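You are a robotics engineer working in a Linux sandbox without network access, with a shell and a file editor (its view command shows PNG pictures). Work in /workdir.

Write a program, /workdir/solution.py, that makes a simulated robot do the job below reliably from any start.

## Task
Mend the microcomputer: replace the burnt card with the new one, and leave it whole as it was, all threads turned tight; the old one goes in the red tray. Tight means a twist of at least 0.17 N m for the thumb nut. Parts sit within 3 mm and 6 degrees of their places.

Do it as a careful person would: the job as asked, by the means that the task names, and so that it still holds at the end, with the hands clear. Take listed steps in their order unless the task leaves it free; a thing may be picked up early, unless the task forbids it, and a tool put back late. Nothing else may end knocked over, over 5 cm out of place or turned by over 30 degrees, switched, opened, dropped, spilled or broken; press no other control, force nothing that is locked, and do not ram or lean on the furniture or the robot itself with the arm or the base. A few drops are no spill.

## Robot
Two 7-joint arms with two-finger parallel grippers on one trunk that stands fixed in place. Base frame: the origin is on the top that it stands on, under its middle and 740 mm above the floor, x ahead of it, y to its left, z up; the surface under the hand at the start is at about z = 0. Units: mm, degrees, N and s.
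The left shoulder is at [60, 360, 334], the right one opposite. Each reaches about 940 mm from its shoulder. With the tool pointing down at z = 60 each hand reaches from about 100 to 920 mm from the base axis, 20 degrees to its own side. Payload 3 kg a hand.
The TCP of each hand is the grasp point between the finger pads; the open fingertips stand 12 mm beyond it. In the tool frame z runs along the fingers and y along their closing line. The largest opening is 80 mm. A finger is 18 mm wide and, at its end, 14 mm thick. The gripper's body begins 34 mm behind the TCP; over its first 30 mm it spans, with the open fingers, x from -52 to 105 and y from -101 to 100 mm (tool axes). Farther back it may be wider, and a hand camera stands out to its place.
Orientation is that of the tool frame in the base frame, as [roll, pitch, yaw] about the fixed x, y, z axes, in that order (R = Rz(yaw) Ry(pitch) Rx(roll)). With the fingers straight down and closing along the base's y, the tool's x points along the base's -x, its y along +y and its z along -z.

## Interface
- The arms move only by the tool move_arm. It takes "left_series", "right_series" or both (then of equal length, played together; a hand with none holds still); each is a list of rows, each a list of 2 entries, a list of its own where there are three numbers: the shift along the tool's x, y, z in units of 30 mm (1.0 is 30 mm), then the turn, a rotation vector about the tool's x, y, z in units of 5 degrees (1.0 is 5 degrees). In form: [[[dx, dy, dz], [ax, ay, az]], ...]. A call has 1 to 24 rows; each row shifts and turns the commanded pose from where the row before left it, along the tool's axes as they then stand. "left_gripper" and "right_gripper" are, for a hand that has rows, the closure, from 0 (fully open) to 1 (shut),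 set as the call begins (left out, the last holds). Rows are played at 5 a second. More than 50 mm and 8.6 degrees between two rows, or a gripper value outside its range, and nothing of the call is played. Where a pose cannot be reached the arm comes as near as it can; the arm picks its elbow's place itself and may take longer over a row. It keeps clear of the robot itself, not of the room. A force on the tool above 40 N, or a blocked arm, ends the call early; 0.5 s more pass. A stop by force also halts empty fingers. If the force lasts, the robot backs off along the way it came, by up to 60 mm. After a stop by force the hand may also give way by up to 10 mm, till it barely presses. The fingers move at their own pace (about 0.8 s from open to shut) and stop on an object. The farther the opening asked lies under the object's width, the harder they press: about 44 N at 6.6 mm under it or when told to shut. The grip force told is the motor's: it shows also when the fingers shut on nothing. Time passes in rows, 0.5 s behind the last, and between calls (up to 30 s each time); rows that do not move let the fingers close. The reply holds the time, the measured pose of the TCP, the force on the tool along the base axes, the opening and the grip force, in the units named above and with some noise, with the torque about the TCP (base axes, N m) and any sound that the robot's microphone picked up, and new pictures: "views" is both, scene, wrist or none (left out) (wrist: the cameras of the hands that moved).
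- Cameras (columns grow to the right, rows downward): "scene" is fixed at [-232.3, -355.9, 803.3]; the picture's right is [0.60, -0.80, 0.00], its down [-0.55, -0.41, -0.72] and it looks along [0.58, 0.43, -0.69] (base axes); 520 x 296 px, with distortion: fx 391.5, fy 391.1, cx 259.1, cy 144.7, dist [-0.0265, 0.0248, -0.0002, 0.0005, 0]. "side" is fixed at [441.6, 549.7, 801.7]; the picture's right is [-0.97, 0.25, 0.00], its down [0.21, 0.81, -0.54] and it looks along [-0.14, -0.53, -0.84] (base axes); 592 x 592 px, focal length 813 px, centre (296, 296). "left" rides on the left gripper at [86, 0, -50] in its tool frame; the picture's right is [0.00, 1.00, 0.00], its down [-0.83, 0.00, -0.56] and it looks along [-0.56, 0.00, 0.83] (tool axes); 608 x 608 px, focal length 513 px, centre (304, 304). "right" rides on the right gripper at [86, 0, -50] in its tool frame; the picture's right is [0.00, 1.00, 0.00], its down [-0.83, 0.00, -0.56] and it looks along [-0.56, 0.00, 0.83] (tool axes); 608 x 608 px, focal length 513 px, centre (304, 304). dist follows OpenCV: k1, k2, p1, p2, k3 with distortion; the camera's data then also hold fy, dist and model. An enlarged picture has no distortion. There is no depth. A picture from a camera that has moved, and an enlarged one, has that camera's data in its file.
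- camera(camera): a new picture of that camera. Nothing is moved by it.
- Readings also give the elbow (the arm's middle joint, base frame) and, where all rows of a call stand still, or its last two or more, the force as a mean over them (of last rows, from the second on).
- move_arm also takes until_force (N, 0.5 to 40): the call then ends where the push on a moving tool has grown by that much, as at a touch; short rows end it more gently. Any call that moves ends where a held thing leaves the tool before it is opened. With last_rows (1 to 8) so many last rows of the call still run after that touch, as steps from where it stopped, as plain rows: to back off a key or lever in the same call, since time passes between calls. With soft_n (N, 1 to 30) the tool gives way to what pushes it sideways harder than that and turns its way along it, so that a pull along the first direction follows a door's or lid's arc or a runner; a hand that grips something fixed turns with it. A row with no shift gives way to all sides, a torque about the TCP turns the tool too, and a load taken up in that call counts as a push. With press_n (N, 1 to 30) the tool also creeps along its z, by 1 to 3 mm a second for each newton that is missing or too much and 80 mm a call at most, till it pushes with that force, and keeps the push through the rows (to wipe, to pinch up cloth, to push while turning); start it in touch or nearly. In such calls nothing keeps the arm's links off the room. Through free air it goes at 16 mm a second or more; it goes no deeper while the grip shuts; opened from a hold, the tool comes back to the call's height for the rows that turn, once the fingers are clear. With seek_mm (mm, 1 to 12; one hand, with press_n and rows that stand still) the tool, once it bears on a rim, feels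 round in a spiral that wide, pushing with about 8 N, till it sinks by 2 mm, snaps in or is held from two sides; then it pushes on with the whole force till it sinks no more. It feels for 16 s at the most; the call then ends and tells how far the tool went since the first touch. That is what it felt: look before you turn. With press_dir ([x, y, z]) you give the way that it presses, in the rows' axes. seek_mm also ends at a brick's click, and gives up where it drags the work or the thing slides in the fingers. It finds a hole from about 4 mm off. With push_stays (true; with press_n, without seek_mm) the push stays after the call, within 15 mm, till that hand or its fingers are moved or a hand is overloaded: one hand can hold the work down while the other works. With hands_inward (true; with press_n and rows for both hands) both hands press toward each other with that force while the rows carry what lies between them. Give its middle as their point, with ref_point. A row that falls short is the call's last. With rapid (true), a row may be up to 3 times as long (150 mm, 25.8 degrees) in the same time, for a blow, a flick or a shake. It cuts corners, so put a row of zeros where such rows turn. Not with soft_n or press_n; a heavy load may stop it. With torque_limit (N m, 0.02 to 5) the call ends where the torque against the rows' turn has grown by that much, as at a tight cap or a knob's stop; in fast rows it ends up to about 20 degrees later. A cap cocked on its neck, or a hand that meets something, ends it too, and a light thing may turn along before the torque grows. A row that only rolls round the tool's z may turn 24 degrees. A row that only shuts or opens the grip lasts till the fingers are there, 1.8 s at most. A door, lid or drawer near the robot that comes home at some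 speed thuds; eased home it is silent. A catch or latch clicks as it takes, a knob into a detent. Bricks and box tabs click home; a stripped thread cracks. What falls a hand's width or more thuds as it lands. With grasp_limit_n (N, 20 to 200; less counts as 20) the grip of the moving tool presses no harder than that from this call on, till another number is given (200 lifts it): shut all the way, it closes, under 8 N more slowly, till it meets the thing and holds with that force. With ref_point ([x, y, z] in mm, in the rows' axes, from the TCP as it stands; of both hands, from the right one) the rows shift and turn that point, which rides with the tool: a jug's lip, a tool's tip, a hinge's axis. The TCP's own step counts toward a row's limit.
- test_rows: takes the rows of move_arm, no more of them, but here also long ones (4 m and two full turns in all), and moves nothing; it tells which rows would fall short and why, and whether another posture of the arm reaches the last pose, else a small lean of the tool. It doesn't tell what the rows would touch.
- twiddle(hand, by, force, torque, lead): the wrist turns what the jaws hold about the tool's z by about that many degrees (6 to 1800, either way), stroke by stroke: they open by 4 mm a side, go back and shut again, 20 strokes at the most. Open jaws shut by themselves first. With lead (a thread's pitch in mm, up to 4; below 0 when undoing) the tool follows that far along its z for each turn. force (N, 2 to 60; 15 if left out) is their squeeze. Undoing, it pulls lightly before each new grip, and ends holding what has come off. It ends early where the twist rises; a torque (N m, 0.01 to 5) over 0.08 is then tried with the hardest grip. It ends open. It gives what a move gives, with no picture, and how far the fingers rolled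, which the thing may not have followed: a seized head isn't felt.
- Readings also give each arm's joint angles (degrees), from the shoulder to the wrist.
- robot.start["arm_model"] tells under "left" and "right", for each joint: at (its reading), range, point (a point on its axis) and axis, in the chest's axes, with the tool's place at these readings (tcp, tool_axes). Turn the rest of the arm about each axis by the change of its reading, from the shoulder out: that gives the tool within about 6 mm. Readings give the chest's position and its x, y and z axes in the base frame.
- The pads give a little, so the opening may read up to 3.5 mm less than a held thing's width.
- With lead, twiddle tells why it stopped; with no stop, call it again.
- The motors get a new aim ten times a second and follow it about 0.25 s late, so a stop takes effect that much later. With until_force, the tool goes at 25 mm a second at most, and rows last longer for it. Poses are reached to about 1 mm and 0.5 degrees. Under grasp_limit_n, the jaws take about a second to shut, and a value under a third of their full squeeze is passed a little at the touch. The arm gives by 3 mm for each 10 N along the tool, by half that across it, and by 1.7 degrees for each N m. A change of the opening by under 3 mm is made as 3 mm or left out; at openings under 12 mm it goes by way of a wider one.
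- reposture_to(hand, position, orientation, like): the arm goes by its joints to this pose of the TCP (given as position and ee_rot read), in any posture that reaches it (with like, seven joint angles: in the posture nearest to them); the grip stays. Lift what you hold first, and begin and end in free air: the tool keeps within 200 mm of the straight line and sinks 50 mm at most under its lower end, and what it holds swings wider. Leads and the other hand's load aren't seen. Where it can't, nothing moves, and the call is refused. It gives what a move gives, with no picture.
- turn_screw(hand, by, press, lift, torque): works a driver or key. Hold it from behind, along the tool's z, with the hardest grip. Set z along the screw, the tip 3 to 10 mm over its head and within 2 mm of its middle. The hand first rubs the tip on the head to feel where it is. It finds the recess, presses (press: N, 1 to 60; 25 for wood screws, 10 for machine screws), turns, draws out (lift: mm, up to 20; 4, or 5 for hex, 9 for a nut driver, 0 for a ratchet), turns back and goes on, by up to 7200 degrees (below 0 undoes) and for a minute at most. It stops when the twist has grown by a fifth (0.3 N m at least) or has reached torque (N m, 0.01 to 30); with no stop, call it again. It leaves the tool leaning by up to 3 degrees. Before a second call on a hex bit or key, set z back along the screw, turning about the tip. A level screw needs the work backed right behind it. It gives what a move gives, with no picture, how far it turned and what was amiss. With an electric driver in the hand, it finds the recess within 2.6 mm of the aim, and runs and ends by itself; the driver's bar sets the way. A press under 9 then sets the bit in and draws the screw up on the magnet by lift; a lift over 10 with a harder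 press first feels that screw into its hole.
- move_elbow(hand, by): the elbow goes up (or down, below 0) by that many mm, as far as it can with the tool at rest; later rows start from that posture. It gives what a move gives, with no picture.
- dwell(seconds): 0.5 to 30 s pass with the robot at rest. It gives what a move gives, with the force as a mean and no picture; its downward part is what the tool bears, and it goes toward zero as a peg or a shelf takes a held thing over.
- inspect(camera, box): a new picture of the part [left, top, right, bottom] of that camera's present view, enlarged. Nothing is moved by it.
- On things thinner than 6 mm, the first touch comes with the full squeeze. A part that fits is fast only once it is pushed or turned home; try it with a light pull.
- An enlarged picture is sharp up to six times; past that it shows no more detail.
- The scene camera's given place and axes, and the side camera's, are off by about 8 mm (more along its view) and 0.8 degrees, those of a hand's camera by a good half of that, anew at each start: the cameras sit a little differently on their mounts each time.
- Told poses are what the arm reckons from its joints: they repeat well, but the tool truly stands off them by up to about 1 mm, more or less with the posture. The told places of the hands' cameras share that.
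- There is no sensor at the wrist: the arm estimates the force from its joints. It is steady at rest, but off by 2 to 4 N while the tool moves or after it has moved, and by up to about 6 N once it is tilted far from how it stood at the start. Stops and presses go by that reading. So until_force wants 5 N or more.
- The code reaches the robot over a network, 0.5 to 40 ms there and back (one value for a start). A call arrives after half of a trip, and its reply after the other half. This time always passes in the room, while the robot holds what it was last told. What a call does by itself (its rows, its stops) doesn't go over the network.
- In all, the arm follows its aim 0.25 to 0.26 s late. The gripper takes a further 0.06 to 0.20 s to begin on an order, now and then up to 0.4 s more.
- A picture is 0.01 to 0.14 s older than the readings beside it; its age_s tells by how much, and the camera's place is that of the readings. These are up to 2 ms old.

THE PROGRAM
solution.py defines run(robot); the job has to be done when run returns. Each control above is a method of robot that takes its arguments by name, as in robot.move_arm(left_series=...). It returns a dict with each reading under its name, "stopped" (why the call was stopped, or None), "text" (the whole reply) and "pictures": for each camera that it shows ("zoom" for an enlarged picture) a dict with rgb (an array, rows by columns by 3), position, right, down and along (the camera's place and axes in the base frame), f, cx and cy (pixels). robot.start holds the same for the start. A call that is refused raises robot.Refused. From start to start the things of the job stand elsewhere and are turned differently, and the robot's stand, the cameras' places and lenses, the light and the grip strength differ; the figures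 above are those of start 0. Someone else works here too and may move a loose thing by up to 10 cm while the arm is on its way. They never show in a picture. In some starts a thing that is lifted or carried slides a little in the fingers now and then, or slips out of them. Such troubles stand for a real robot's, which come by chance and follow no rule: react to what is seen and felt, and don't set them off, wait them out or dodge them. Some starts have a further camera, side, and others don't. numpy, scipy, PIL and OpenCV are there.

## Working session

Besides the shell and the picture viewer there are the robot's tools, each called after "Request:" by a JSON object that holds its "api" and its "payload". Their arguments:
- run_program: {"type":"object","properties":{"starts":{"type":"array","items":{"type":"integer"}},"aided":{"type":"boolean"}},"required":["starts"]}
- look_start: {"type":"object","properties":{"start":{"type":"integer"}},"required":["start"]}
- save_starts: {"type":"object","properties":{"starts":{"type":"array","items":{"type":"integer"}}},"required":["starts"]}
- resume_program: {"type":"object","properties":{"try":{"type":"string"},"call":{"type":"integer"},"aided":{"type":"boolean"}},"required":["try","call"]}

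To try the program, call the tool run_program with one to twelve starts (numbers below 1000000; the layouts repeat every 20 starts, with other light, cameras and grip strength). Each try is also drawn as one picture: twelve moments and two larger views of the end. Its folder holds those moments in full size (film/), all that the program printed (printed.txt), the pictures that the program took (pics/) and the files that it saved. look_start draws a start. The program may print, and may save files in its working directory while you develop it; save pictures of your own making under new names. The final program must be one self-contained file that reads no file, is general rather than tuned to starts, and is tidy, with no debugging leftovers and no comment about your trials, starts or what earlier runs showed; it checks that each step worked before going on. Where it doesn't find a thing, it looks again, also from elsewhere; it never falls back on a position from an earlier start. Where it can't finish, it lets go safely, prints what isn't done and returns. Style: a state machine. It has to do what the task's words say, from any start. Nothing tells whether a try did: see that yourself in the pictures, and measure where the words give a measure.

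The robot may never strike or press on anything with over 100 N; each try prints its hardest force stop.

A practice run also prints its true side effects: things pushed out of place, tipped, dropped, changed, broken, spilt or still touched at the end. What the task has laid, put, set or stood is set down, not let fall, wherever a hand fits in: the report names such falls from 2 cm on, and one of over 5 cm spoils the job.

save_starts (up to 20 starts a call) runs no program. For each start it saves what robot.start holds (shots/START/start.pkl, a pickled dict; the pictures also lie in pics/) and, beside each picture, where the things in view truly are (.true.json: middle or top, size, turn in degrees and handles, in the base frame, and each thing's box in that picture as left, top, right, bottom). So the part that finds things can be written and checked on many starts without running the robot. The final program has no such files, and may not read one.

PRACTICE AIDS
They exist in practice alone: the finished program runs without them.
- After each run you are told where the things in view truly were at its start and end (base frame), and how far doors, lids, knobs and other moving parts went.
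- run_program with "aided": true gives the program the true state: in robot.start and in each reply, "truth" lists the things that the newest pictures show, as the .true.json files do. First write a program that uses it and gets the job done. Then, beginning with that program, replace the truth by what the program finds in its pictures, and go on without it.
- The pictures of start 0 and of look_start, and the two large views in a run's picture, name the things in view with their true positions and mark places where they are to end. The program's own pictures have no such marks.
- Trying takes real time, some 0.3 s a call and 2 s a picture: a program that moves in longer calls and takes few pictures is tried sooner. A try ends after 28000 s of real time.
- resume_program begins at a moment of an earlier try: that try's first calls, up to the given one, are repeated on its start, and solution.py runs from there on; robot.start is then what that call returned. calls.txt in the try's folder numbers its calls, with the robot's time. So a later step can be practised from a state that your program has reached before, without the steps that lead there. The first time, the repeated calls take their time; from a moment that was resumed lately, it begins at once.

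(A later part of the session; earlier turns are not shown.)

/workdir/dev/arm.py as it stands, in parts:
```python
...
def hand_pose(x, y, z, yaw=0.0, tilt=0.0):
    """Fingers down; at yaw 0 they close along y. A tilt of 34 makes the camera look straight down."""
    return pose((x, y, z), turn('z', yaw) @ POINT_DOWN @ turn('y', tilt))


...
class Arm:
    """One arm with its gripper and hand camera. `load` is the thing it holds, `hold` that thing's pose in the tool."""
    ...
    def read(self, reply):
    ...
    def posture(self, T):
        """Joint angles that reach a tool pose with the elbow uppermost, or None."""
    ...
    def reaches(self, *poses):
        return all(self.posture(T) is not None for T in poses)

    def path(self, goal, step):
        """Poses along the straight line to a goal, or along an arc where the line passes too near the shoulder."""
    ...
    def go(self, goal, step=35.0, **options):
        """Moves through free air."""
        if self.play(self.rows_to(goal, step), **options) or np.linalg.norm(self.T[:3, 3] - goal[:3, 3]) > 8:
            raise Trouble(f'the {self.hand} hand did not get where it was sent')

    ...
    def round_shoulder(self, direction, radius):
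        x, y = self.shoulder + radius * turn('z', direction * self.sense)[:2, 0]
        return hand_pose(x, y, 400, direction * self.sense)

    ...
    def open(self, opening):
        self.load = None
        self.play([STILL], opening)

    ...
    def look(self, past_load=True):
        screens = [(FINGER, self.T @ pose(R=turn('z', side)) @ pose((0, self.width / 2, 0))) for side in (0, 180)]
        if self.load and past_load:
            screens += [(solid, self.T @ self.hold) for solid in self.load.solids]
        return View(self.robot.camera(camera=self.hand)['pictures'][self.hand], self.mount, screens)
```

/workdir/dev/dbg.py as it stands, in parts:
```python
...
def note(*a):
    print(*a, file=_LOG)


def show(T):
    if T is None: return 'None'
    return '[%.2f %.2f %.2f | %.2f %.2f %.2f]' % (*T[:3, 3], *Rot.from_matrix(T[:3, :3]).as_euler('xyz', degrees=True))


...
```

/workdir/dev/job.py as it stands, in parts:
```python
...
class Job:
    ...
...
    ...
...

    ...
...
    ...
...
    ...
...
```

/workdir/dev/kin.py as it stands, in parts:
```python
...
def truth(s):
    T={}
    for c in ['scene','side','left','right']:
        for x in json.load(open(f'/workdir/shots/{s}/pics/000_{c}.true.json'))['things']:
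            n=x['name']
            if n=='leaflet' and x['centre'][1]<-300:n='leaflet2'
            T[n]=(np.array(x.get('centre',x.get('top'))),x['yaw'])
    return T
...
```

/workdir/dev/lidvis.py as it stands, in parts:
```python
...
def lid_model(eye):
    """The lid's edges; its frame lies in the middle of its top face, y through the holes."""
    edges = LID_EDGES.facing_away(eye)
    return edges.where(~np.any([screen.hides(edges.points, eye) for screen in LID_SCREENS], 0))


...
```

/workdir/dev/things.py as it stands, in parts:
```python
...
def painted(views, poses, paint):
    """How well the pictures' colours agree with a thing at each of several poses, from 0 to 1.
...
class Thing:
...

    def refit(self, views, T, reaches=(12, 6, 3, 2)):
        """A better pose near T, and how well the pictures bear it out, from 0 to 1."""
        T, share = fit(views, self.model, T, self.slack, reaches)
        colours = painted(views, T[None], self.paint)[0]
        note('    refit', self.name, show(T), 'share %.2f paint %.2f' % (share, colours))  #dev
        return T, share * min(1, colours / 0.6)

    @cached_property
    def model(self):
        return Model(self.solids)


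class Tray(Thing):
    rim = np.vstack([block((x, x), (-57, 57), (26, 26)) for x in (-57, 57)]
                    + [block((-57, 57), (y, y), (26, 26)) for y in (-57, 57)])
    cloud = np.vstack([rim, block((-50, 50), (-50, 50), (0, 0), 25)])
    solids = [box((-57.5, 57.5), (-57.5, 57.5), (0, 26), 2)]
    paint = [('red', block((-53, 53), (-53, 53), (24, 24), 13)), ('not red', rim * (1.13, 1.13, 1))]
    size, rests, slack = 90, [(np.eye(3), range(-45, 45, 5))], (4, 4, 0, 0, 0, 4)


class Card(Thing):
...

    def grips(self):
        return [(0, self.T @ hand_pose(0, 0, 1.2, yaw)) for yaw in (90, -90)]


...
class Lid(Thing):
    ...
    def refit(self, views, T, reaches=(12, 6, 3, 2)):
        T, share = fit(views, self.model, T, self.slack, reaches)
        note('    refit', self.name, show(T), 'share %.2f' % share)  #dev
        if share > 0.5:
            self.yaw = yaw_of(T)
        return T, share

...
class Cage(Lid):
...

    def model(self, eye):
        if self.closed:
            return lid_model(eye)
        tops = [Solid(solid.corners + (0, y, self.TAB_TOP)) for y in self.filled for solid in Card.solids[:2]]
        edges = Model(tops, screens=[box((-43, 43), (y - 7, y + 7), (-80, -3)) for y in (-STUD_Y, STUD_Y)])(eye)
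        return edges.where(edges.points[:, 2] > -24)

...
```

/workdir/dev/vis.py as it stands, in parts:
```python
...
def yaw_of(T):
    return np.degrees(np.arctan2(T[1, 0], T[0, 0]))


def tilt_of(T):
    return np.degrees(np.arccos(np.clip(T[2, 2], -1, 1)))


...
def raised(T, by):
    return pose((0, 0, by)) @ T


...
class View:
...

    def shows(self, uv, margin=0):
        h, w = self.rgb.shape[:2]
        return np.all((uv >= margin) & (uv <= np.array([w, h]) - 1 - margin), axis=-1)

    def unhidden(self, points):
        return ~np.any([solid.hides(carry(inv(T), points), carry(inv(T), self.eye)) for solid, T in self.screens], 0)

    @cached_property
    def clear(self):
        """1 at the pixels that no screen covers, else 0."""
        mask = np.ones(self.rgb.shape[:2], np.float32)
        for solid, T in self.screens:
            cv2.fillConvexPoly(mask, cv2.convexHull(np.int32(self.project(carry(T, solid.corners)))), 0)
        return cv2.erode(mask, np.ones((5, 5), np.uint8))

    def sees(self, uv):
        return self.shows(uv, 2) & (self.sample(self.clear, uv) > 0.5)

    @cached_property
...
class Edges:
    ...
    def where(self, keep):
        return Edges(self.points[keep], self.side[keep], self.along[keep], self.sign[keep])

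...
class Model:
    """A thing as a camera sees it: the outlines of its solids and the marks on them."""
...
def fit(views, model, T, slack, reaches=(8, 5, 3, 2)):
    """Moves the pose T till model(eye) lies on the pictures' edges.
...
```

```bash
                self.park(self.arm.load)
        with suppress(Trouble, self.robot.Refused):
            self.withdraw()
        print('Not done:', '; '.join(undone))

    # Moving about

    def over_cage(self, arm, z, y=0.0):
        """A tool pose above the cage, with the camera on the arm's own side."""
        return self.cage.T @ hand_pose(0, y, z - LID_TOP, 90 * arm.sense)

    def travel(self, goal, **options):
        """Brings the working hand to a pose: up, across at a height that clears everything, and down."""
        arm = self.arm
        cloud = np.vstack([hand_cloud(arm.width)] + ([carry(arm.hold, arm.load.cloud)] if arm.load else []))
        step = 25 if arm.load else 35
        height = self.room.crossing_height(arm.path(goal, 15), cloud) if self.room else 0
        arm.rise(height, step)
        arm.go(raised(goal, max(0, height - goal[2, 3])), step, **options)
        if arm.z > goal[2, 3] + 2:
            arm.descend(goal) if arm.load else arm.go(goal, step)

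    def use(self, arm):
        """Makes this the working arm. The two see the bench a little differently, so it looks at the cage anew."""
        if arm is not self.arm:
            self.withdraw()
            self.arm = arm
            arm.swing(arm.round_shoulder(0, 380))
            arm.swing(self.over_cage(arm, 360))
            if arm.mount is None:
                self.calibrate()
            else:
                self.see_cage(self.over_cage(arm, 210))
        return arm

    def withdraw(self):
        self.travel(self.over_cage(self.arm, 360))
        self.arm.stand_by()

    # Looking

    def found(self, thing, T):
        thing.T = T
        thing.near = thing.middle
        self.room.place(thing.name, carry(T, thing.cloud))
        if thing is self.new and tilt_of(T) < 10 and abs(T[2, 3] - 76) < 8:
            self.room.place('stand', carry(T, STAND))
        if thing is self.cage and self.cage.closed:
            self.found(self.lid, T)
        compare(thing)  #dev

    def calibrate(self):
        """Finds where the working hand's camera truly sits, from three views of the lid."""
        arm, views = self.arm, []
        self.travel(self.over_cage(arm, 220))
        middle = arm.heading(arm.T)
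        for yaw in (middle - 90 * arm.sense, middle + 90 * arm.sense, middle):
            arm.roll_to(yaw)
            views.append(arm.look())
        result = calibrate(views, self.cage.T)
        if result is None:
            self.locate(self.cage)
            raise Trouble('the lid was not where it had been')
        arm.mount, self.cage.T = result
        note('    mount', show(arm.mount))  #dev

    def confirm(self, thing, views=None):
        """Checks that a thing is still where it was, and measures it anew. Else it counts as lost."""
        T, merit = thing.refit(views or [self.arm.look()], thing.T)
        if merit < 0.5:
            thing.lose(thing.near)
            raise Trouble(f'the {thing.name} is not where it was')
        self.found(thing, T)

    def see_cage(self, viewpoint=None):
        """Measures the cage, which stands loose. If it has gone, it is sought and the step begins again."""
        if viewpoint is not None:
            self.travel(viewpoint)
        view = self.arm.look()
        T, merit = self.cage.refit([view], self.cage.T)
        if merit < 0.5:
            self.locate(self.cage)
            raise Trouble('the cage has been moved')
        self.found(self.cage, T)
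        return view

    def regard(self):
        """Measures how the load lies in the fingers."""
        arm, thing = self.arm, self.arm.load
        views, fits = [arm.look(past_load=False)], []
        for shift, lean in ((0, 0), (3, 0), (-3, 0), (0, 7), (0, -7), (6, 0), (-6, 0), (0, 15), (0, -15)):
            fits.append(thing.refit(views, arm.T @ nudge((shift, 0, 0, 0, lean, 0)) @ arm.hold))
            if fits[-1][1] > 0.72:
                break
        T, merit = max(fits, key=lambda found: found[1])
        if merit > 0.45:
            arm.hold = inv(arm.T) @ T
        note('    hold', show(arm.hold)); compare(thing, T)  #dev

    def views_of(self, place, height, count):
        """Pictures of a place from up to `count` sides, by the arm that can take them."""
        for arm in self.arms():
            chosen = []
            for yaw in sorted(range(0, 360, 30), key=lambda yaw: abs(wrap(yaw - arm.heading(self.arm.T)))):
                back = (0.45 * (height + 50) - 86) * turn('z', yaw)[:, 0]
                T = hand_pose(*(place - back + height * UP), yaw)
                cloud = np.vstack([hand_cloud(arm.width)] + ([carry(arm.hold, arm.load.cloud)] if arm.load else []))
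                T[2, 3] = max(T[2, 3], self.room.crossing_height([T], cloud))
                sight = np.linspace(place, carry(T, (86, 0, -50)), 12)[2:]
                if (len(chosen) < count and all(abs(wrap(yaw - other)) >= 60 for other, _ in chosen)
                        and (height > 200 or self.room.gap(sight, 0) > 0) and arm.reaches(T)):
                    chosen.append((yaw, T))
            if len(chosen) == count:
                self.use(arm)
                return [self.travel(T) or arm.look() for _, T in chosen]
        return []

    def arms(self):
        """The arms that are free to act, the working one first."""
        other = self.right if self.arm is self.left else self.left
        return [self.arm] if self.arm.load or other.mount is None else [self.arm, other]

    def examine(self, thing, place):
        """Looks closely at a place from two sides. True if the thing is there."""
        views = self.views_of(place, 150, 2)
        guesses = thing.guesses(views, range(0, 116, 4), place)[:4] if views else []
        note('    examine', thing.name, place, [(round(s, 2), show(T)) for s, T in guesses])  #dev
        fits = [(*thing.refit(views, T), score) for score, T in guesses if score > 0.35]
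        T, merit, _ = max(fits, key=lambda found: found[1] * found[2], default=(None, 0, 0))
        if merit > 0.5:
            self.found(thing, T)
        return merit > 0.5

    def locate(self, thing):
        """Finds a thing: at its last place, else from higher up, over wider and wider rings about it."""
        self.room.remove(thing.name)
        near, tried = thing.near * (1, 1, 0), []
        if self.examine(thing, thing.near):
            return
        rings = [near + point for radius, count in ((0, 1), (170, 6), (340, 10))
                 for point in arc((0, 0, 0), radius, count=count).points]
        for place in rings:
            for view in self.views_of(place, 290, 1):
                for score, T in thing.guesses([view], (0, LID_TOP - 2))[:5]:
                    spot = carry(T, thing.paint[0][1].mean(0)) if thing.paint else T[:3, 3]
                    if score > 0.5 and all(np.linalg.norm((spot - other)[:2]) > 30 for other in tried):
                        tried.append(spot)
                        if self.examine(thing, spot):
                            return
        raise Trouble(f'the {thing.name} cannot be found')

    # Taking and putting

    def plan_grip(self, thing, arms, goal=None):
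        """The best arm and tool pose for taking a thing, such that it can also be brought to its goal."""
        cloud = hand_cloud(thing.opening)
        options = [(cost + self.room.crowding(carry(T, cloud)) + 20 * rank
                    + abs(arm.heading(T) - np.mean(arm.roll_range(T[:3, 3]))) / 50, arm, T)
                   for rank, arm in enumerate(arms) for cost, T in thing.grips()]
        for cost, arm, T in sorted(options, key=lambda option: option[0]):
            if arm.reaches(T, raised(T, 45)) and (goal is None or arm.reaches(goal @ inv(thing.T) @ T)):
                note('    grip', arm.hand, round(cost, 1), show(T))  #dev
                return arm, T
        raise Trouble(f'there is no way to take the {thing.name}')

    def take(self, thing, arms, goal=None):
        """Picks a thing up, unless it is already in hand."""
        if self.arm.load is thing:
            return self.arm
        if thing.T is None:
            self.locate(thing)
        self.room.remove(thing.name)
        arm, grip = self.plan_grip(thing, arms, goal)
        self.found(thing, thing.T)
        self.use(arm)
        self.travel(raised(grip, 45), opening=thing.opening)
        before = thing.T
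        self.confirm(thing)
        change = thing.T @ inv(before)
        self.grasp(thing, pose(carry(change, grip[:3, 3]), turn('z', yaw_of(change)) @ grip[:3, :3]))
        arm.go(raised(arm.T, 12), 3)
        self.regard()
        return arm

    def grasp(self, thing, grip):
        arm = self.arm
        arm.go(raised(grip, arm.z - grip[2, 3] - 8), 10)
        arm.descend(raised(grip, 6))
        if arm.feel(grip, 6, 1.5):
            arm.go(raised(arm.T, 2))
        if arm.z > grip[2, 3] + 3 or not arm.shut(thing):
            thing.lose(thing.near)
            raise Trouble(f'the fingers missed the {thing.name}')
        arm.load, arm.hold = thing, inv(arm.T) @ thing.T
        self.room.remove(thing.name)

    def lower(self, goal):
        """Lowers the load till it touches. Returns how far the tool stopped above the goal."""
        self.arm.descend(raised(goal, 6))
        self.arm.feel(raised(goal, -6), 5, 1.2)
        return self.arm.z - goal[2, 3]

    def release(self):
        """Lets the load go where it is and lifts the hand off it."""
        arm, thing = self.arm, self.arm.load
        self.found(thing, arm.T @ arm.hold)
        arm.open(thing.opening)
        arm.go(raised(arm.T, 45), 15)

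    # The states

    def survey(self):
        arm, views = self.left, []
        for either in (self.left, self.right):
            either.rise(400)
        self.right.stand_by()
        for x, y in ((410, 450), (320, 140), (300, -110)):
            arm.swing(hand_pose(x, y, 430, 0, 34))
            views.append(arm.look())
        guesses = [guess for view in views[1:] for guess in self.cage.guesses([view], None)]
        if not guesses:
            raise Trouble('the microcomputer cannot be found')
        self.cage.T = max(guesses, key=lambda guess: guess[0])[1]
        arm.swing(self.over_cage(arm, 360))
        self.calibrate()
        for view in views:
            view.T = view.told @ arm.mount
        self.room = Room(views, [self.left.shoulder, self.right.shoulder])
        self.lid.yaw = yaw_of(self.cage.T)
        self.found(self.cage, self.cage.T)
        for nut in self.nuts:
            self.found(nut, self.stud(nut, NUT_SEAT))
        for thing, floor in ((self.tray, 0), (self.new, 6)):
            guesses = [guess for view in views for guess in thing.guesses([view] + [v for v in views if v is not view], [floor])]
            score, T = max(guesses, key=lambda guess: guess[0], default=(0, None))
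            note('    survey', thing.name, round(score, 2), show(T))  #dev
            if score > 0.5:
                self.found(thing, T)
            thing.lose(thing.near if score > 0.5 else self.cage.near)

    def stud(self, nut, height):
        """The pose of a nut on its stud, with its top this high over the lid."""
        return self.cage.T @ pose((0, nut.side * STUD_Y, height))

    def reach_stud(self, nut, z):
        """Goes over a nut's stud with the arm from the other side, whose wrist has room to roll there."""
        arm = self.use(self.left if nut.side < 0 else self.right)
        self.see_cage(self.over_cage(arm, z, nut.side * STUD_Y))
        return arm

    def grip_on_stud(self, nut, yaw):
        """Takes a fresh grip on a nut that sits on its stud, at this yaw of the wrist."""
        arm = self.arm
        arm.roll_to(yaw)
        grip = hand_pose(*self.stud(nut, 0)[:2, 3], nut.T[2, 3] - 2, yaw)
        if arm.z > grip[2, 3] + 10:
            arm.go(raised(grip, 20), 10)
            arm.descend(grip)
        else:
            arm.go(grip)
        if not arm.shut(nut):
            raise Trouble(f'the fingers missed the {nut.name}')

    def undo(self, nut):
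        if nut.T is None or self.arm.load:
            return None
        arm = self.reach_stud(nut, 160)
        arm.open(nut.opening)
        self.found(nut, self.stud(nut, nut.T[2, 3] - LID_TOP))
        low, high = arm.roll_range(nut.middle)
        for stroke in range(14):
            self.grip_on_stud(nut, low)
            if arm.roll_to(high):
                raise Trouble(f'the {nut.name} does not turn')
            nut.T = raised(nut.T, PITCH * (high - low) / 360)
            hold = inv(arm.T) @ nut.T
            if stroke > 3 and not arm.feel(raised(arm.T, 6), 5, 1):
                arm.load, arm.hold = nut, hold
                self.room.remove(nut.name)
                arm.go(raised(arm.T, 12), 4)
                return None
            arm.open(nut.opening - 3)
        raise Trouble(f'the {nut.name} does not come off')

    def park(self, thing):
        """Puts a thing down on a free part of the bench; one that has fallen there may stay."""
        if self.arm.load is not thing:
            if thing.T is None:
                self.locate(thing)
            if thing.middle[2] < 30:
                return None
        arm = self.take(thing, [self.left, self.right] if thing is self.lid else self.arms())
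        if thing is self.lid:
            self.cage.closed = False
        height = -thing.cloud[:, 2].min()
        offset = arm.hold[:3, 3]
        tools = [hand_pose(0, 0, height + offset[2], yaw) for yaw in range(0, 360, 15)]
        spot = self.room.free_spot(arm, tools, arm.T[:2, 3])
        note('    spot', show(spot))  #dev
        if spot is None:
            raise Trouble(f'there is no room for the {thing.name}')
        self.room.place('spot', carry(spot @ arm.hold, thing.cloud) * (1, 1, 0))
        self.travel(raised(spot, 30))
        self.regard()
        T = arm.T @ arm.hold
        if abs(self.lower(upright(*T[:2, 3], height, yaw_of(T)) @ inv(arm.hold))) > 4.5:
            raise Trouble(f'the {thing.name} did not come down on the bench')
        self.room.remove('spot')
        self.release()
        self.confirm(thing)

    def pull(self):
        if self.slot is not None and (self.old.T is None or self.arm.load):
            return None
        arm = self.use(self.left)
        self.cage.closed = False
        view = self.see_cage(self.over_cage(arm, 165))
        yellow = painted([view], np.array([self.cage.slot(y) for y in Cage.SLOTS]), Card.paint[:1])
        note('    slots', yellow)  #dev
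        if yellow.max() < 0.15:
            raise Trouble('none of the cards is like the new one')
        self.slot = Cage.SLOTS[yellow.argmax()]
        self.found(self.old, self.cage.slot(self.slot))
        grip = self.old.T @ hand_pose(0, 0, 1.2, 90 * arm.sense)
        arm.go(raised(grip, 40), opening=self.old.opening)
        self.grasp(self.old, grip)
        self.cage.filled = [y for y in Cage.SLOTS if y != self.slot]
        arm.go(raised(arm.T, 12), 2)
        arm.go(raised(arm.T, 75), 10)
        self.regard()

    def plan_lay(self):
        """A tool pose that holds the card as flat as the room allows, its low edge on the tray's floor."""
        arm, cloud, options = self.arm, hand_cloud(self.old.opening), []
        for tilt in range(-25, 56, 5):
            for yaw in range(0, 360, 10):
                T = hand_pose(0, 0, 0, yaw, tilt)
                card = T @ arm.hold
                points = carry(card, self.old.cloud)
                ahead = np.append(-card[:2, 2], 0) / (np.linalg.norm(card[:2, 2]) + 1e-6)
                middle = carry(card, (0, 0, -70)) - 35 * ahead
                T[:3, 3] = *(self.tray.T[:2, 3] - middle[:2]), 4 - points[:, 2].min()
                skew = abs(wrap(yaw - yaw_of(self.tray.T), 90))
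                steep = np.degrees(np.arcsin(abs(card[2, 2])))
                options.append((max(steep, 38) + 0.2 * skew + 0.02 * abs(tilt) + self.room.crowding(carry(T, cloud)), T))
        for cost, T in sorted(options, key=lambda option: option[0]):
            if arm.reaches(T, raised(T, 70)):
                note('    lay', round(cost, 1), show(T))  #dev
                return T
        raise Trouble('the tray is out of reach')

    def scrap(self):
        card, tray = self.old, self.tray
        if self.arm.load is not card:
            for thing in (tray, card):
                if thing.T is None:
                    self.locate(thing)
            if np.abs(carry(inv(tray.T) @ card.T, (0, 0, -35)) - 8 * UP).max() < 24:
                return None
        arm = self.take(card, self.arms())
        if tray.T is None:
            self.locate(tray)
        goal = self.plan_lay()
        self.travel(raised(goal, 50))
        self.regard()
        before = tray.T
        self.confirm(tray)
        goal = pose(tray.T[:3, 3] - before[:3, 3]) @ goal
        goal[2, 3] += 4 - carry(goal @ arm.hold, card.cloud)[:, 2].min()
        if abs(self.lower(goal)) > 4.5:
            raise Trouble('the burnt card did not come down on the floor of the tray')
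        self.release()
        card.lose(tray.near)
        return 'lay the burnt card in the tray'

    def insert(self):
        card = self.new
        arm = self.take(card, self.arms()[::-1] if self.arm is self.left else self.arms(), self.cage.slot(self.slot))
        self.travel(raised(self.cage.slot(self.slot), 85) @ inv(arm.hold))
        self.see_cage()
        for attempt in range(3):
            arm.go(raised(self.cage.slot(self.slot), 50) @ inv(arm.hold), 10)
            self.regard()
            self.see_cage()
            goal = self.cage.slot(self.slot) @ inv(arm.hold)
            arm.go(raised(goal, 41), 5)
            arm.feel(raised(goal, -3), 8, 2)
            if arm.z < goal[2, 3] + 5:
                return None
        raise Trouble('the new card does not go into its slot')

    def seat(self):
        arm, card = self.arm, self.new
        arm.play([STILL] * 10, press_n=28)
        arm.feel(raised(arm.T, 9), 30, 2)
        self.release()
        view = self.see_cage()
        T, merit = fit([view], Model(card.solids[:1]), self.cage.slot(self.slot), (2, 0.3, 3, 0, 2, 0), (12, 6, 3, 2))
        note('    seated', show(inv(self.cage.slot(self.slot)) @ T), merit); compare(card, T)  #dev
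        self.cage.filled = Cage.SLOTS

    def close(self):
        lid = self.lid
        arm = self.take(lid, [self.left, self.right], self.cage.T)
        self.travel(raised(self.cage.T, 28) @ inv(arm.hold))
        self.regard()
        goal = self.cage.T @ inv(arm.hold)
        arm.go(raised(goal, 18), 5)
        arm.feel(raised(goal, -6), 7, 1.5)
        if arm.z > goal[2, 3] + 2:
            raise Trouble('the lid does not go over the studs')
        self.release()
        self.confirm(lid)
        if np.abs((inv(self.cage.T) @ lid.T)[:3, 3]).max() > 2.5 or tilt_of(lid.T) > 1.5:
            raise Trouble('the lid does not lie flat')
        self.cage.closed = True

    def start_nut(self, nut):
        self.take(nut, [self.left if nut.side < 0 else self.right])
        arm = self.reach_stud(nut, 152)
        self.regard()
        foot = carry(arm.hold, (0, 0, -17))
        goal = pose(self.stud(nut, 0)[:3, 3], self.over_cage(arm, 0)[:3, :3]) @ pose(-foot)
        arm.go(raised(goal, 15), 5)
        arm.feel(raised(goal, 2), 5, 1)
        low, high = arm.roll_range(goal[:3, 3])
        for yaw in (high, low):
            turn_by = arm.heading(arm.T) - yaw
            count = int(np.ceil(abs(turn_by) / 8.4))
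            arm.play([[[0, 0, 0], [0, 0, turn_by / count / 5]]] * count, press_n=5, ref_point=foot.tolist())
        top = (arm.T @ arm.hold)[2, 3]
        if not arm.feel(raised(arm.T, 6), 5, 1):
            raise Trouble(f'the {nut.name} has not caught the thread')
        arm.open(nut.opening - 3)
        self.found(nut, self.stud(nut, top - LID_TOP))

    def nut_height(self, nut):
        """Measures how far a nut on its stud stands above its seat."""
        T, share = fit([self.arm.look()], nut.model, nut.T, (0.7, 0.7, 2, 0, 0, 0), (12, 6, 3, 2))
        note('    height', show(T), round(share, 2)); compare(nut, T)  #dev
        if share > 0.5:
            nut.T = self.stud(nut, T[2, 3] - LID_TOP)
        return nut.T[2, 3] - LID_TOP - NUT_SEAT

    def tighten(self, nut):
        arm = self.arm
        low, high = arm.roll_range(nut.middle)
        for stroke in range(12):
            self.grip_on_stud(nut, high)
            stopped = arm.roll_to(low, torque_limit=0.3)
            nut.T = raised(nut.T, -PITCH * (high - arm.heading(arm.T)) / 360)
            arm.open(nut.opening - 3)
            if self.nut_height(nut) < 1.0 and stopped:
                break
        self.grip_on_stud(nut, (low + high) / 2)
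        for attempt in range(3):
            stopped = arm.read(self.robot.twiddle(hand=arm.hand, by=360, force=15, torque=0.3, lead=PITCH))
            if stopped:
                break
        self.nut_height(nut)
        arm.go(raised(arm.T, 30), 10)
        self.see_cage()


def run(robot):
    robot = Counted(robot)  #dev
    return develop(robot, Job)  #dev
    Job(robot).run()
E
cat > dbg.py <<'E'


import pickle as _pickle, time as _time, zlib as _zlib, base64 as _b64, traceback as _tb
_LOG = open('log.txt', 'w', buffering=1)
_N = [0]
TRUE = {}
BLOB = None
np.set_printoptions(precision=2, suppress=True, linewidth=200)


def note(*a):
    print(*a, file=_LOG)


def show(T):
    if T is None: return 'None'
    return '[%.2f %.2f %.2f | %.2f %.2f %.2f]' % (*T[:3, 3], *Rot.from_matrix(T[:3, :3]).as_euler('xyz', degrees=True))


def absorb(r):
    if 'truth' in r:
        TRUE.clear()
    for t in r.get('truth', []):
        TRUE.setdefault(t['name'], []).append(t)


def compare(thing, T=None):
    T = thing.T if T is None else T
    name, mid = {'cage': ('card cage', (0, 0, -47)), 'lid': ('cage lid', (0, 0, 10.5)), 'red tray': ('red tray', (0, 0, 4)),
                 'burnt card': ('burnt card', (0, 0, -35)), 'new card': ('new card', (0, 0, -35))}.get(thing.name, ('thumb nut', (0, 0, -8.5)))
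    p = carry(T, mid)
    ts = sorted(TRUE.get(name, []), key=lambda t: np.linalg.norm(np.array(t.get('centre', t.get('top'))) - p))
    if ts:
        t = ts[0]
        note('    TRUE', thing.name, p.round(1), 'err', (p - t.get('centre', t.get('top'))).round(1), 'yaw %.1f/%s tilt %.1f/%s' % (yaw_of(T), t.get('yaw'), tilt_of(T), t.get('tilt')))
    else:
        note('    AT', thing.name, p.round(1), 'yaw %.1f tilt %.1f' % (yaw_of(T), tilt_of(T)))


def trace(arm):
    r, h = arm.reply, arm.hand
    extra = [l for l in r['text'].split('\n') if l.strip() and not l.startswith(('left_', 'right_', 'chest', 't:')) and 'allow a turn' not in l]
    import sys
    f = sys._getframe(2); names = []
    while f and f.f_code.co_name != 'run' and len(names) < 3:
        if f.f_code.co_name not in ('play', 'roll'): names.append(f.f_code.co_name)
        f = f.f_back
    note('  #%d t%.1f %s %s p[%.1f %.1f %.1f] y%.1f F%s T%s w%.1f q%s' % (_N[0], r['t'], h[0].upper(), '<'.join(names), *arm.T[:3, 3], arm.heading(arm.T),
         r[h + '_wrist_force'], r[h + '_ft_torque'][2], arm.width, [int(q) for q in r[h + '_joint angles']]), ' | '.join(extra)[:400])


class Counted:
    def __init__(s, robot):
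        s._r = robot; s.start = robot.start; s.Refused = robot.Refused
    def __getattr__(s, k):
        if k.startswith('_'): raise AttributeError(k)
        f = getattr(s._r, k)
        def g(**kw):
            _N[0] += 1
            r = f(**kw)
            absorb(r)
            if k in ('camera', 'inspect'): note('  #%d picture' % _N[0], kw)
            return r
        return g


def _plain(o, skip):
    return {k: v for k, v in o.__dict__.items() if k not in skip}


def _things(job):
    return {t.name: t for t in (job.cage, job.lid, job.tray, job.old, job.new, *job.nuts)}


def mark(job, state):
    note('STATE', state, 'call', _N[0])
    d = {'state': state, 'call': _N[0], 'arm': job.arm.hand,
         'job': _plain(job, ('robot', 'left', 'right', 'arm', 'room', 'cage', 'lid', 'tray', 'old', 'new', 'nuts', 'states')),
         'room': job.room and _plain(job.room, ('grown', 'xy')),
         'things': {n: _plain(t, ('model',)) for n, t in _things(job).items()},
         'arms': {a.hand: dict(_plain(a, ('robot', 'reply', 'load')), load=a.load and a.load.name) for a in (job.left, job.right)}}
    open('state_%04d.bin' % _N[0], 'wb').write(_zlib.compress(_pickle.dumps(d)))


def restore(job, d):
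    job.__dict__.update(d['job']); job.arm = getattr(job, d['arm'])
    if d['room']:
        job.room = Room.__new__(Room); job.room.__dict__.update(d['room']); job.room.grown = {}
        job.room.xy = Room.CORNER + Room.CELL * np.stack(np.indices(Room.SHAPE), -1)
    things = _things(job)
    for n, t in things.items(): t.__dict__.update(d['things'][n])
    for h, a in d['arms'].items():
        getattr(job, h).__dict__.update(a); getattr(job, h).load = things.get(a['load'])


def develop(robot, Job):
    try:
        if BLOB:
            d, robot.start = _pickle.loads(_b64.b64decode(BLOB))
            d = _pickle.loads(_zlib.decompress(d))
            job = Job(robot); restore(job, d); _N[0] = d['call']
            if 'hook' in globals(): hook(job)
            job.run(d['state'])
        else:
            job = Job(robot)
            if 'hook' in globals(): hook(job)
            job.run()
    except Exception as e:
        note(_tb.format_exc()); print('CRASH', repr(e))
    note('END')
E
cat > build.py <<'E'
import sys,re,pickle,base64,py_compile
a=sys.argv[1:]
parts=open('/workdir/dev/parts').read().split()
src=''.join(open('/workdir/dev/'+f).read() for f in parts)
if a[:1]==['final']:
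    src=''.join(l for l in src.splitlines(True) if not l.rstrip().endswith('#dev'))
else:
    src+=open('/workdir/dev/dbg.py').read()
    for x in a:
        if x.endswith('.py'): src+='\n\n'+open(x).read()
        if x.endswith('.bin'):
            st=pickle.load(open('/workdir/shots/0/start.pkl','rb')); st.pop('pictures',None)
            src+="\nBLOB = %r\n"%base64.b64encode(pickle.dumps((open(x,'rb').read(),st))).decode()
open('/workdir/solution.py','w').write(src)
compile(src,'solution.py','exec'); print(len(src.splitlines()),'lines')
E
echo "vis.py lidvis.py arm.py things.py room.py job.py" > parts
sed -i 's/^from functools import cached_property/from collections import Counter\nfrom contextlib import suppress\nfrom functools import cached_property/' vis.py
python - <<'E'
s=open('/workdir/dev/things.py').read()
s=s.replace("    model = staticmethod(lid_model)\n","    model, paint, yaw = staticmethod(lid_model), None, 0.0\n").replace("closed, filled, yaw = True, SLOTS, 0.0","closed, filled = True, SLOTS")
open('/workdir/dev/things.py','w').write(s)
s=open('/workdir/dev/lib.py').read()
s=s.replace("def note(*a):print(*a)\n","def note(*a):print(*a)\ndef compare(*a):pass\n")
open('/workdir/dev/lib.py','w').write(s)
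E
python build.py
cat > /tmp/a.py <<'E'
import sys; sys.path.insert(0,'/workdir/dev')
from lib import *
S=state('009_start20'); mL,mR=S['_mounts']; cage=S['cage']
d='011_start20'
C=Cage('cage'); C.T=cage; C.closed=False; C.filled=(42,-14,-42)
t0=time.time()
for n in (259,261,263): C.refit([V(d,n,'right',mR,52)],cage)
print(time.time()-t0)
g=C.guesses([V(d,259,'right',mR,52)],[0]); print([(round(s,2),show(T)) for s,T in g[:3]])
K=Card('new'); vs=[V(d,n,'right',mR,52) for n in (266,259)]
t0=time.time(); g=K.guesses(vs,range(0,116,4),np.array([276,155,68.])); print([(round(s,2),show(T)) for s,T in g[:4]],time.time()-t0)
T,m=K.refit(vs,g[0][1]); K.refit([V(d,268,'right',mR,52)],T)
ims=[]
for n in (273,275,278,281):
    v=V(d,n,'right',mR,35); T,m=K.refit([v],v.tool@inv(hand_pose(0,0,1.2,90))); print('hold',show(inv(v.tool)@T))
ims.append(overlay(v,K.model,T))
B=BurntCard('old')
for n in (234,236,238,242):
    v=V(d,n,'left',mL,35); T,m=B.refit([v],v.tool@inv(hand_pose(0,0,1.2,-90))); print('hold',show(inv(v.tool)@T))
vs=[V(d,n,'left',mL,52) for n in (249,251)]
g=B.guesses(vs,range(0,116,4),np.array([260,-205,24.])); print([(round(s,2),show(T)) for s,T in g[:4]])
for s,T in g[:3]: T,m=B.refit(vs,T)
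ims.append(overlay(vs[1],B.model,B.refit(vs,g[0][1])[0]))
N=Nut('nut',1)
for n,w in ((329,40),(331,40)):
    v=V(d,n,'left',mL,w); g=N.guesses([v],[0]); print([(round(s,2),show(T)) for s,T in g[:4]]); T,m=N.refit([v],upright(156,-80,17))
for n in (334,339,342):
    v=V(d,n,'left',mL,23.5); T,m=N.refit([v],v.tool@inv(hand_pose(0,0,-2,0))); print('hold',show(inv(v.tool)@T))
ims.append(overlay(v,N.model,T))
L=Lid('lid')
for n in (319,321):
    v=V(d,n,'left',mL,13.5); T,m=L.refit([v],v.tool@inv(hand_pose(0,0,15,-90))); print('hold',show(inv(v.tool)@T))
mont(ims,'/tmp/m.png',3)
E
python /tmp/a.py
```

```text
1503 lines
    refit cage [279.95 -9.67 105.00 | 0.00 0.00 0.22] share 0.96
    refit cage [279.92 -9.62 105.00 | 0.00 0.00 0.23] share 0.98
    refit cage [279.63 -9.75 105.00 | 0.00 0.00 0.37] share 0.91
0.27790379524230957
[(np.float64(0.8), '[279.45 -10.69 105.00 | 0.00 0.00 -4.00]'), (np.float64(0.79), '[278.83 -11.17 105.00 | 0.00 0.00 4.00]'), (np.float64(0.66), '[284.22 -10.33 105.00 | 0.00 0.00 -12.00]')]
[(np.float64(0.89), '[275.95 148.68 78.00 | 0.00 0.00 8.00]'), (np.float64(0.86), '[281.91 151.53 78.00 | 0.00 0.00 -176.00]'), (np.float64(0.86), '[271.42 153.50 78.00 | 0.00 0.00 -176.00]'), (np.float64(0.8), '[268.50 164.90 60.50 | -88.00 0.00 16.00]')] 0.7397758960723877
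    refit new [275.96 150.30 79.02 | -2.05 1.73 11.56] share 0.49 paint 0.89
    refit new [276.04 152.32 78.07 | -3.47 3.31 12.29] share 0.52 paint 0.84
    refit new [276.00 156.08 74.47 | 0.52 0.57 8.09] share 0.61 paint 0.85
hold [-0.80 -0.21 3.86 | -179.70 -0.34 -91.29]
    refit new [275.70 154.73 124.64 | 0.61 -0.22 7.12] share 0.90 paint 0.85
hold [0.02 -0.00 3.34 | -179.58 0.45 -90.33]
    refit new [279.63 4.04 197.55 | 0.72 -0.47 0.59] share 0.89 paint 0.84
hold [0.08 -0.04 3.32 | -179.53 0.44 -90.44]
    refit new [280.34 5.71 147.31 | 0.71 -0.67 0.80] share 0.92 paint 0.85
hold [0.03 -0.13 3.33 | -179.64 0.34 -90.60]
    refit old [279.94 2.81 111.90 | 2.74 0.46 -0.34] share 0.68 paint 0.73
hold [-1.45 0.51 2.67 | -177.22 -0.49 90.47]
    refit old [279.67 3.49 193.77 | -0.04 -0.14 -0.01] share 0.91 paint 0.79
hold [-0.28 0.24 2.14 | -179.89 0.07 90.12]
    refit old [260.98 -174.60 237.89 | 0.05 -0.52 0.23] share 0.89 paint 0.79
hold [-0.48 0.14 2.26 | -179.59 0.14 89.83]
    refit old [281.57 -206.85 53.84 | 52.32 -0.23 84.93] share 0.88 paint 0.79
hold [-0.73 0.17 2.41 | -179.46 0.08 89.83]
[(np.float64(0.88), '[287.48 -210.02 8.50 | 88.00 0.00 80.00]'), (np.float64(0.72), '[270.68 -230.34 8.50 | -88.00 0.00 -152.00]'), (np.float64(0.67), '[269.93 -224.79 20.50 | -88.00 0.00 -144.00]'), (np.float64(0.65), '[281.95 -199.56 20.50 | 88.00 0.00 88.00]')]
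    refit old [288.39 -208.36 7.54 | 90.59 -0.75 83.84] share 0.87 paint 0.87
    refit old [271.09 -231.15 6.58 | -86.11 -3.17 -150.17] share 0.35 paint 0.72
    refit old [269.98 -225.82 14.92 | -92.39 5.00 -144.36] share 0.32 paint 0.68
    refit old [288.39 -208.36 7.54 | 90.59 -0.75 83.84] share 0.87 paint 0.87
[(np.float64(0.87), '[150.46 -77.40 16.40 | 49.00 0.00 -135.00]'), (np.float64(0.87), '[153.83 -80.08 17.00 | 0.00 0.00 0.00]'), (np.float64(0.87), '[158.24 -80.14 0.00 | 180.00 0.00 0.00]'), (np.float64(0.8), '[162.55 -76.78 12.17 | 90.00 0.00 105.00]')]
    refit nut [155.86 -79.75 17.83 | -0.23 2.12 -0.00] share 1.00 paint 0.86
[(np.float64(0.81), '[150.13 -79.96 17.00 | 0.00 0.00 0.00]'), (np.float64(0.8), '[159.46 -78.03 -0.00 | 180.00 0.00 0.00]'), (np.float64(0.78), '[154.78 -81.25 12.17 | 90.00 0.00 75.00]'), (np.float64(0.76), '[145.31 -78.97 16.40 | 49.00 0.00 -105.00]')]
    refit nut [155.00 -79.55 17.63 | 0.14 1.03 0.00] share 0.98 paint 0.76
    refit nut [155.62 -79.20 17.38 | 0.22 0.92 -0.15] share 0.95 paint 0.33
hold [0.63 0.18 -2.07 | 179.91 -1.46 -180.00]
    refit nut [279.62 -80.88 152.42 | -0.32 0.82 -89.92] share 1.00 paint 0.69
hold [0.53 0.31 -1.99 | 179.68 -1.31 -180.00]
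    refit nut [278.53 -82.34 136.33 | -0.40 0.64 31.41] share 0.91 paint 0.72
hold [0.28 0.25 -1.78 | 179.71 -1.00 -180.00]
    refit lid [279.42 -9.96 135.46 | 0.48 -0.49 0.30] share 0.96
hold [-0.50 0.27 14.72 | -179.46 0.15 89.95]
    refit lid [278.99 -10.77 122.30 | 0.10 -0.13 -0.17] share 0.97
hold [-0.51 0.25 14.71 | -179.49 0.15 89.95]
```

View /tmp/m.png

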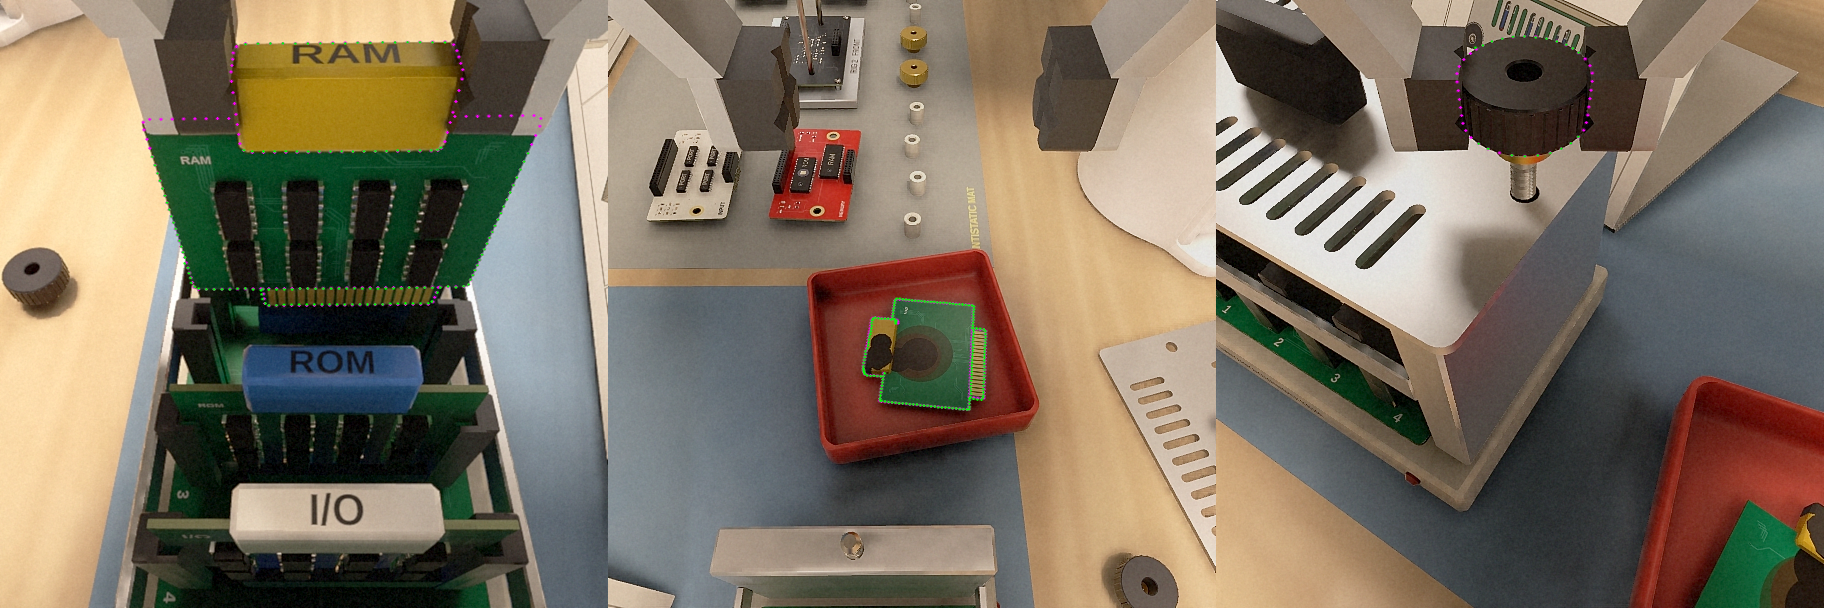

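```bash
cd /workdir/dev && python - <<'E'
s=open('things.py').read()
a=s.index('    def refit(self, views, T, reaches=(12, 6, 3, 2)):\n        """A better'); b=s.index('    @cached_property\n    def model')
s=s[:a]+'''    def refit(self, views, T, reaches=(12, 6, 3, 2)):
        """A better pose near T, and the share of its edges that the pictures bear out."""
        T, share = fit(views, self.model_at(T), T, self.slack, reaches)
        note('    refit', self.name, show(T), 'share %.2f' % share, self.paint and painted(views, T[None], self.paint).round(2))  #dev
        return T, share

    def merit(self, views, T, share):
        """How well edges and colours together bear a pose out, from 0 to 1."""
        return share * min(1, painted(views, T[None], self.paint)[0] / 0.6)

    def model_at(self, T):
        return Model(self.solids)
'''+s[s.index('\n\nclass Tray'):]
s=s.replace('''    def grips(self):
        return [(0, self.T @ hand_pose(0, 0, 1.2, yaw)) for yaw in (90, -90)]
''','''    def model_at(self, T):
        """In the stand, only the top of the card shows."""
        return self.top if tilt_of(T) < 15 and T[2, 3] < 90 else Model(self.solids)

    def top(self, eye):
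        edges = Model(self.solids)(eye)
        return edges.where(edges.points[:, 2] > -27)

    def grips(self):
        return [(0, self.T @ hand_pose(0, 0, 2.4, yaw)) for yaw in (90, -90)]
''')
s=s.replace('''    @cached_property
    def model(self):
        return Model(self.solids[:1], screens=self.solids[1:])
''','''    def model_at(self, T):
        return Model(self.solids) if 30 < tilt_of(T) < 150 else Model(self.solids[:1], screens=self.solids[1:])
''')
s=s.replace("    model, paint, yaw = staticmethod(lid_model), None, 0.0\n","    paint, yaw = None, 0.0\n")
a=s.index('    def refit(self, views, T, reaches=(12, 6, 3, 2)):\n        T, share = fit(views, self.model, T'); b=s.index('    def grips(self):\n        return [(0, self.T @ hand_pose(0, 0, 15')
s=s[:a]+'''    def merit(self, views, T, share):
        return share

    def model_at(self, T):
        return lid_model

'''+s[b:]
s=s.replace('''    def model(self, eye):
        if self.closed:
            return lid_model(eye)
        tops''','''    def model_at(self, T):
        return lid_model if self.closed else self.card_tops

    def card_tops(self, eye):
        tops''')
open('things.py','w').write(s)
s=open('job.py').read()
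s=s.replace('''        T, merit = thing.refit(views or [self.arm.look()], thing.T)
        if merit < 0.5:''','''        views = [self.arm.look()]
        T, share = thing.refit(views, thing.T)
        if thing.merit(views, T, share) < 0.5:''').replace("def confirm(self, thing, views=None):","def confirm(self, thing):")
s=s.replace('''        fits = [(*thing.refit(views, T), score) for score, T in guesses if score > 0.35]
        T, merit, _ = max(fits, key=lambda found: found[1] * found[2], default=(None, 0, 0))
        if merit > 0.5:
            self.found(thing, T)
        return merit > 0.5
''','''        fits = [(*thing.refit(views, T, (18, 10, 6, 3, 2)), score) for score, T in guesses if score > 0.35]
        merit, T = max(((thing.merit(views, T, share) + score / 2, T) for T, share, score in fits),
                       key=lambda found: found[0], default=(0, None))
        if merit > 0.85:
            self.found(thing, T)
        return merit > 0.85
''')
s=s.replace('''        arm.go(raised(arm.T, 12), 3)
        self.regard()
        return arm
''','''        arm.go(raised(arm.T, 12), 3)
        return arm
''')
s=s.replace("        thing.near = thing.middle\n","        thing.near, thing.yaw = thing.middle, yaw_of(T)\n")
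s=s.replace("        self.lid.yaw = yaw_of(self.cage.T)\n","")
s=s.replace("hand_pose(0, 0, 1.2, 90 * arm.sense)","hand_pose(0, 0, 2.4, 90 * arm.sense)")
s=s.replace("nut.model, nut.T","nut.model_at(nut.T), nut.T")
s=s.replace("        arm.go(raised(arm.T, 75), 10)\n        self.regard()\n","        arm.go(raised(arm.T, 75), 10)\n")
s=s.replace("        goal = self.plan_lay()\n","        self.regard()\n        goal = self.plan_lay()\n")
open('job.py','w').write(s)
E
python build.py; wc -l vis.py lidvis.py arm.py things.py room.py job.py dbg.py
cat > /tmp/a.py <<'E'
import sys; sys.path.insert(0,'/workdir/dev')
from lib import *
from kin import truth
L,R=Arm(FakeRobot,'left'),Arm(FakeRobot,'right')
t0=time.time(); print(L.posture(L.T),R.posture(R.T),time.time()-t0)
for s in range(20):
    T=truth(s); c=T['cage lid'][0]; k,ky=T['new card']; t=T['red tray'][0]
    ok=lambda A,*P:'.' if A.reaches(hand_pose(*P)) else 'X'
    print(s,'hubL',ok(L,c[0],c[1],360,-90),ok(L,c[0],c[1],165,-90),ok(L,c[0],c[1]+14,103,-90),ok(L,c[0],c[1]+14,190,-90),'hubR',ok(R,c[0],c[1],360,90),ok(R,c[0],c[1],120,90),
      'stand',ok(R,k[0],k[1],78,ky+180),ok(R,k[0],k[1],228,ky+180),
      'lay52',''.join(ok(L,t[0]+20,t[1],48,y,52) for y in range(-120,61,15)),'lay35',''.join(ok(L,t[0]+10,t[1],62,y,35) for y in range(-120,61,15)))
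print([L.reaches(hand_pose(x,y,430,0,34)) for x,y in ((410,450),(320,140),(300,-110))],L.reaches(L.round_shoulder(0,380),L.round_shoulder(-85,480)))
for z in (15,60,120,220,360): print(z,[r for r in range(270,800,5) if L.reaches(hand_pose(60+r*.707,360-r*.707,z,-90))][::1000],[r for r in range(270,800,5) if L.reaches(hand_pose(60+r*.707,360-r*.707,z,-90))][-1])
E
python /tmp/a.py
```

```text
1512 lines
  324 vis.py
   68 lidvis.py
  188 arm.py
  190 things.py
  100 room.py
  532 job.py
  110 dbg.py
 1512 total
[ 15.39  -0.9    0.   126.12   0.    54.77  15.39] [  0.16  -9.71  -0.   132.62  -0.01  57.09   0.16] 0.019419193267822266
0 hubL . . . . hubR . . stand . . lay52 ..XXX......XX lay35 ...........XX
1 hubL . . X . hubR . . stand . . lay52 ..........XXX lay35 ..........XXX
2 hubL . . . . hubR . . stand . . lay52 ...........XX lay35 ...........XX
3 hubL . . . . hubR . . stand . . lay52 ..........XXX lay35 ..........XXX
4 hubL . . . . hubR . . stand . . lay52 ..........XXX lay35 ..........XXX
5 hubL . . . . hubR . . stand . . lay52 ..XXX......XX lay35 ...........XX
6 hubL . . . . hubR . . stand . . lay52 .XXXXXX....XX lay35 ...........XX
7 hubL . . . . hubR . . stand . . lay52 ...........XX lay35 ...........XX
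8 hubL . . . . hubR . . stand . . lay52 ..XXXX....XXX lay35 ..........XXX
9 hubL . . X . hubR . . stand . . lay52 ..........XXX lay35 ..........XXX
10 hubL . . . . hubR . . stand . . lay52 ..........XXX lay35 ..........XXX
11 hubL . . . . hubR . . stand . . lay52 ..XXXX.....XX lay35 ...........XX
12 hubL . . . . hubR . . stand . . lay52 ...........XX lay35 ...........XX
13 hubL . . . . hubR . . stand . . lay52 ....X......XX lay35 ...........XX
14 hubL . . . . hubR . . stand . . lay52 .XXXXXX....XX lay35 ...........XX
15 hubL . . . . hubR . . stand . . lay52 ..........XXX lay35 ..........XXX
16 hubL . . . . hubR . . stand . . lay52 ...........XX lay35 ...........XX
17 hubL . . . . hubR . . stand . . lay52 ...........XX lay35 ...........XX
18 hubL . X X X hubR . . stand . . lay52 ...........XX lay35 ...........XX
19 hubL . X X X hubR . . stand . . lay52 ..........XXX lay35 ..........XXX
[True, True, True] True
15 [280] 760
60 [320] 760
120 [335] 760
220 [310] 760
360 [280] 760
```

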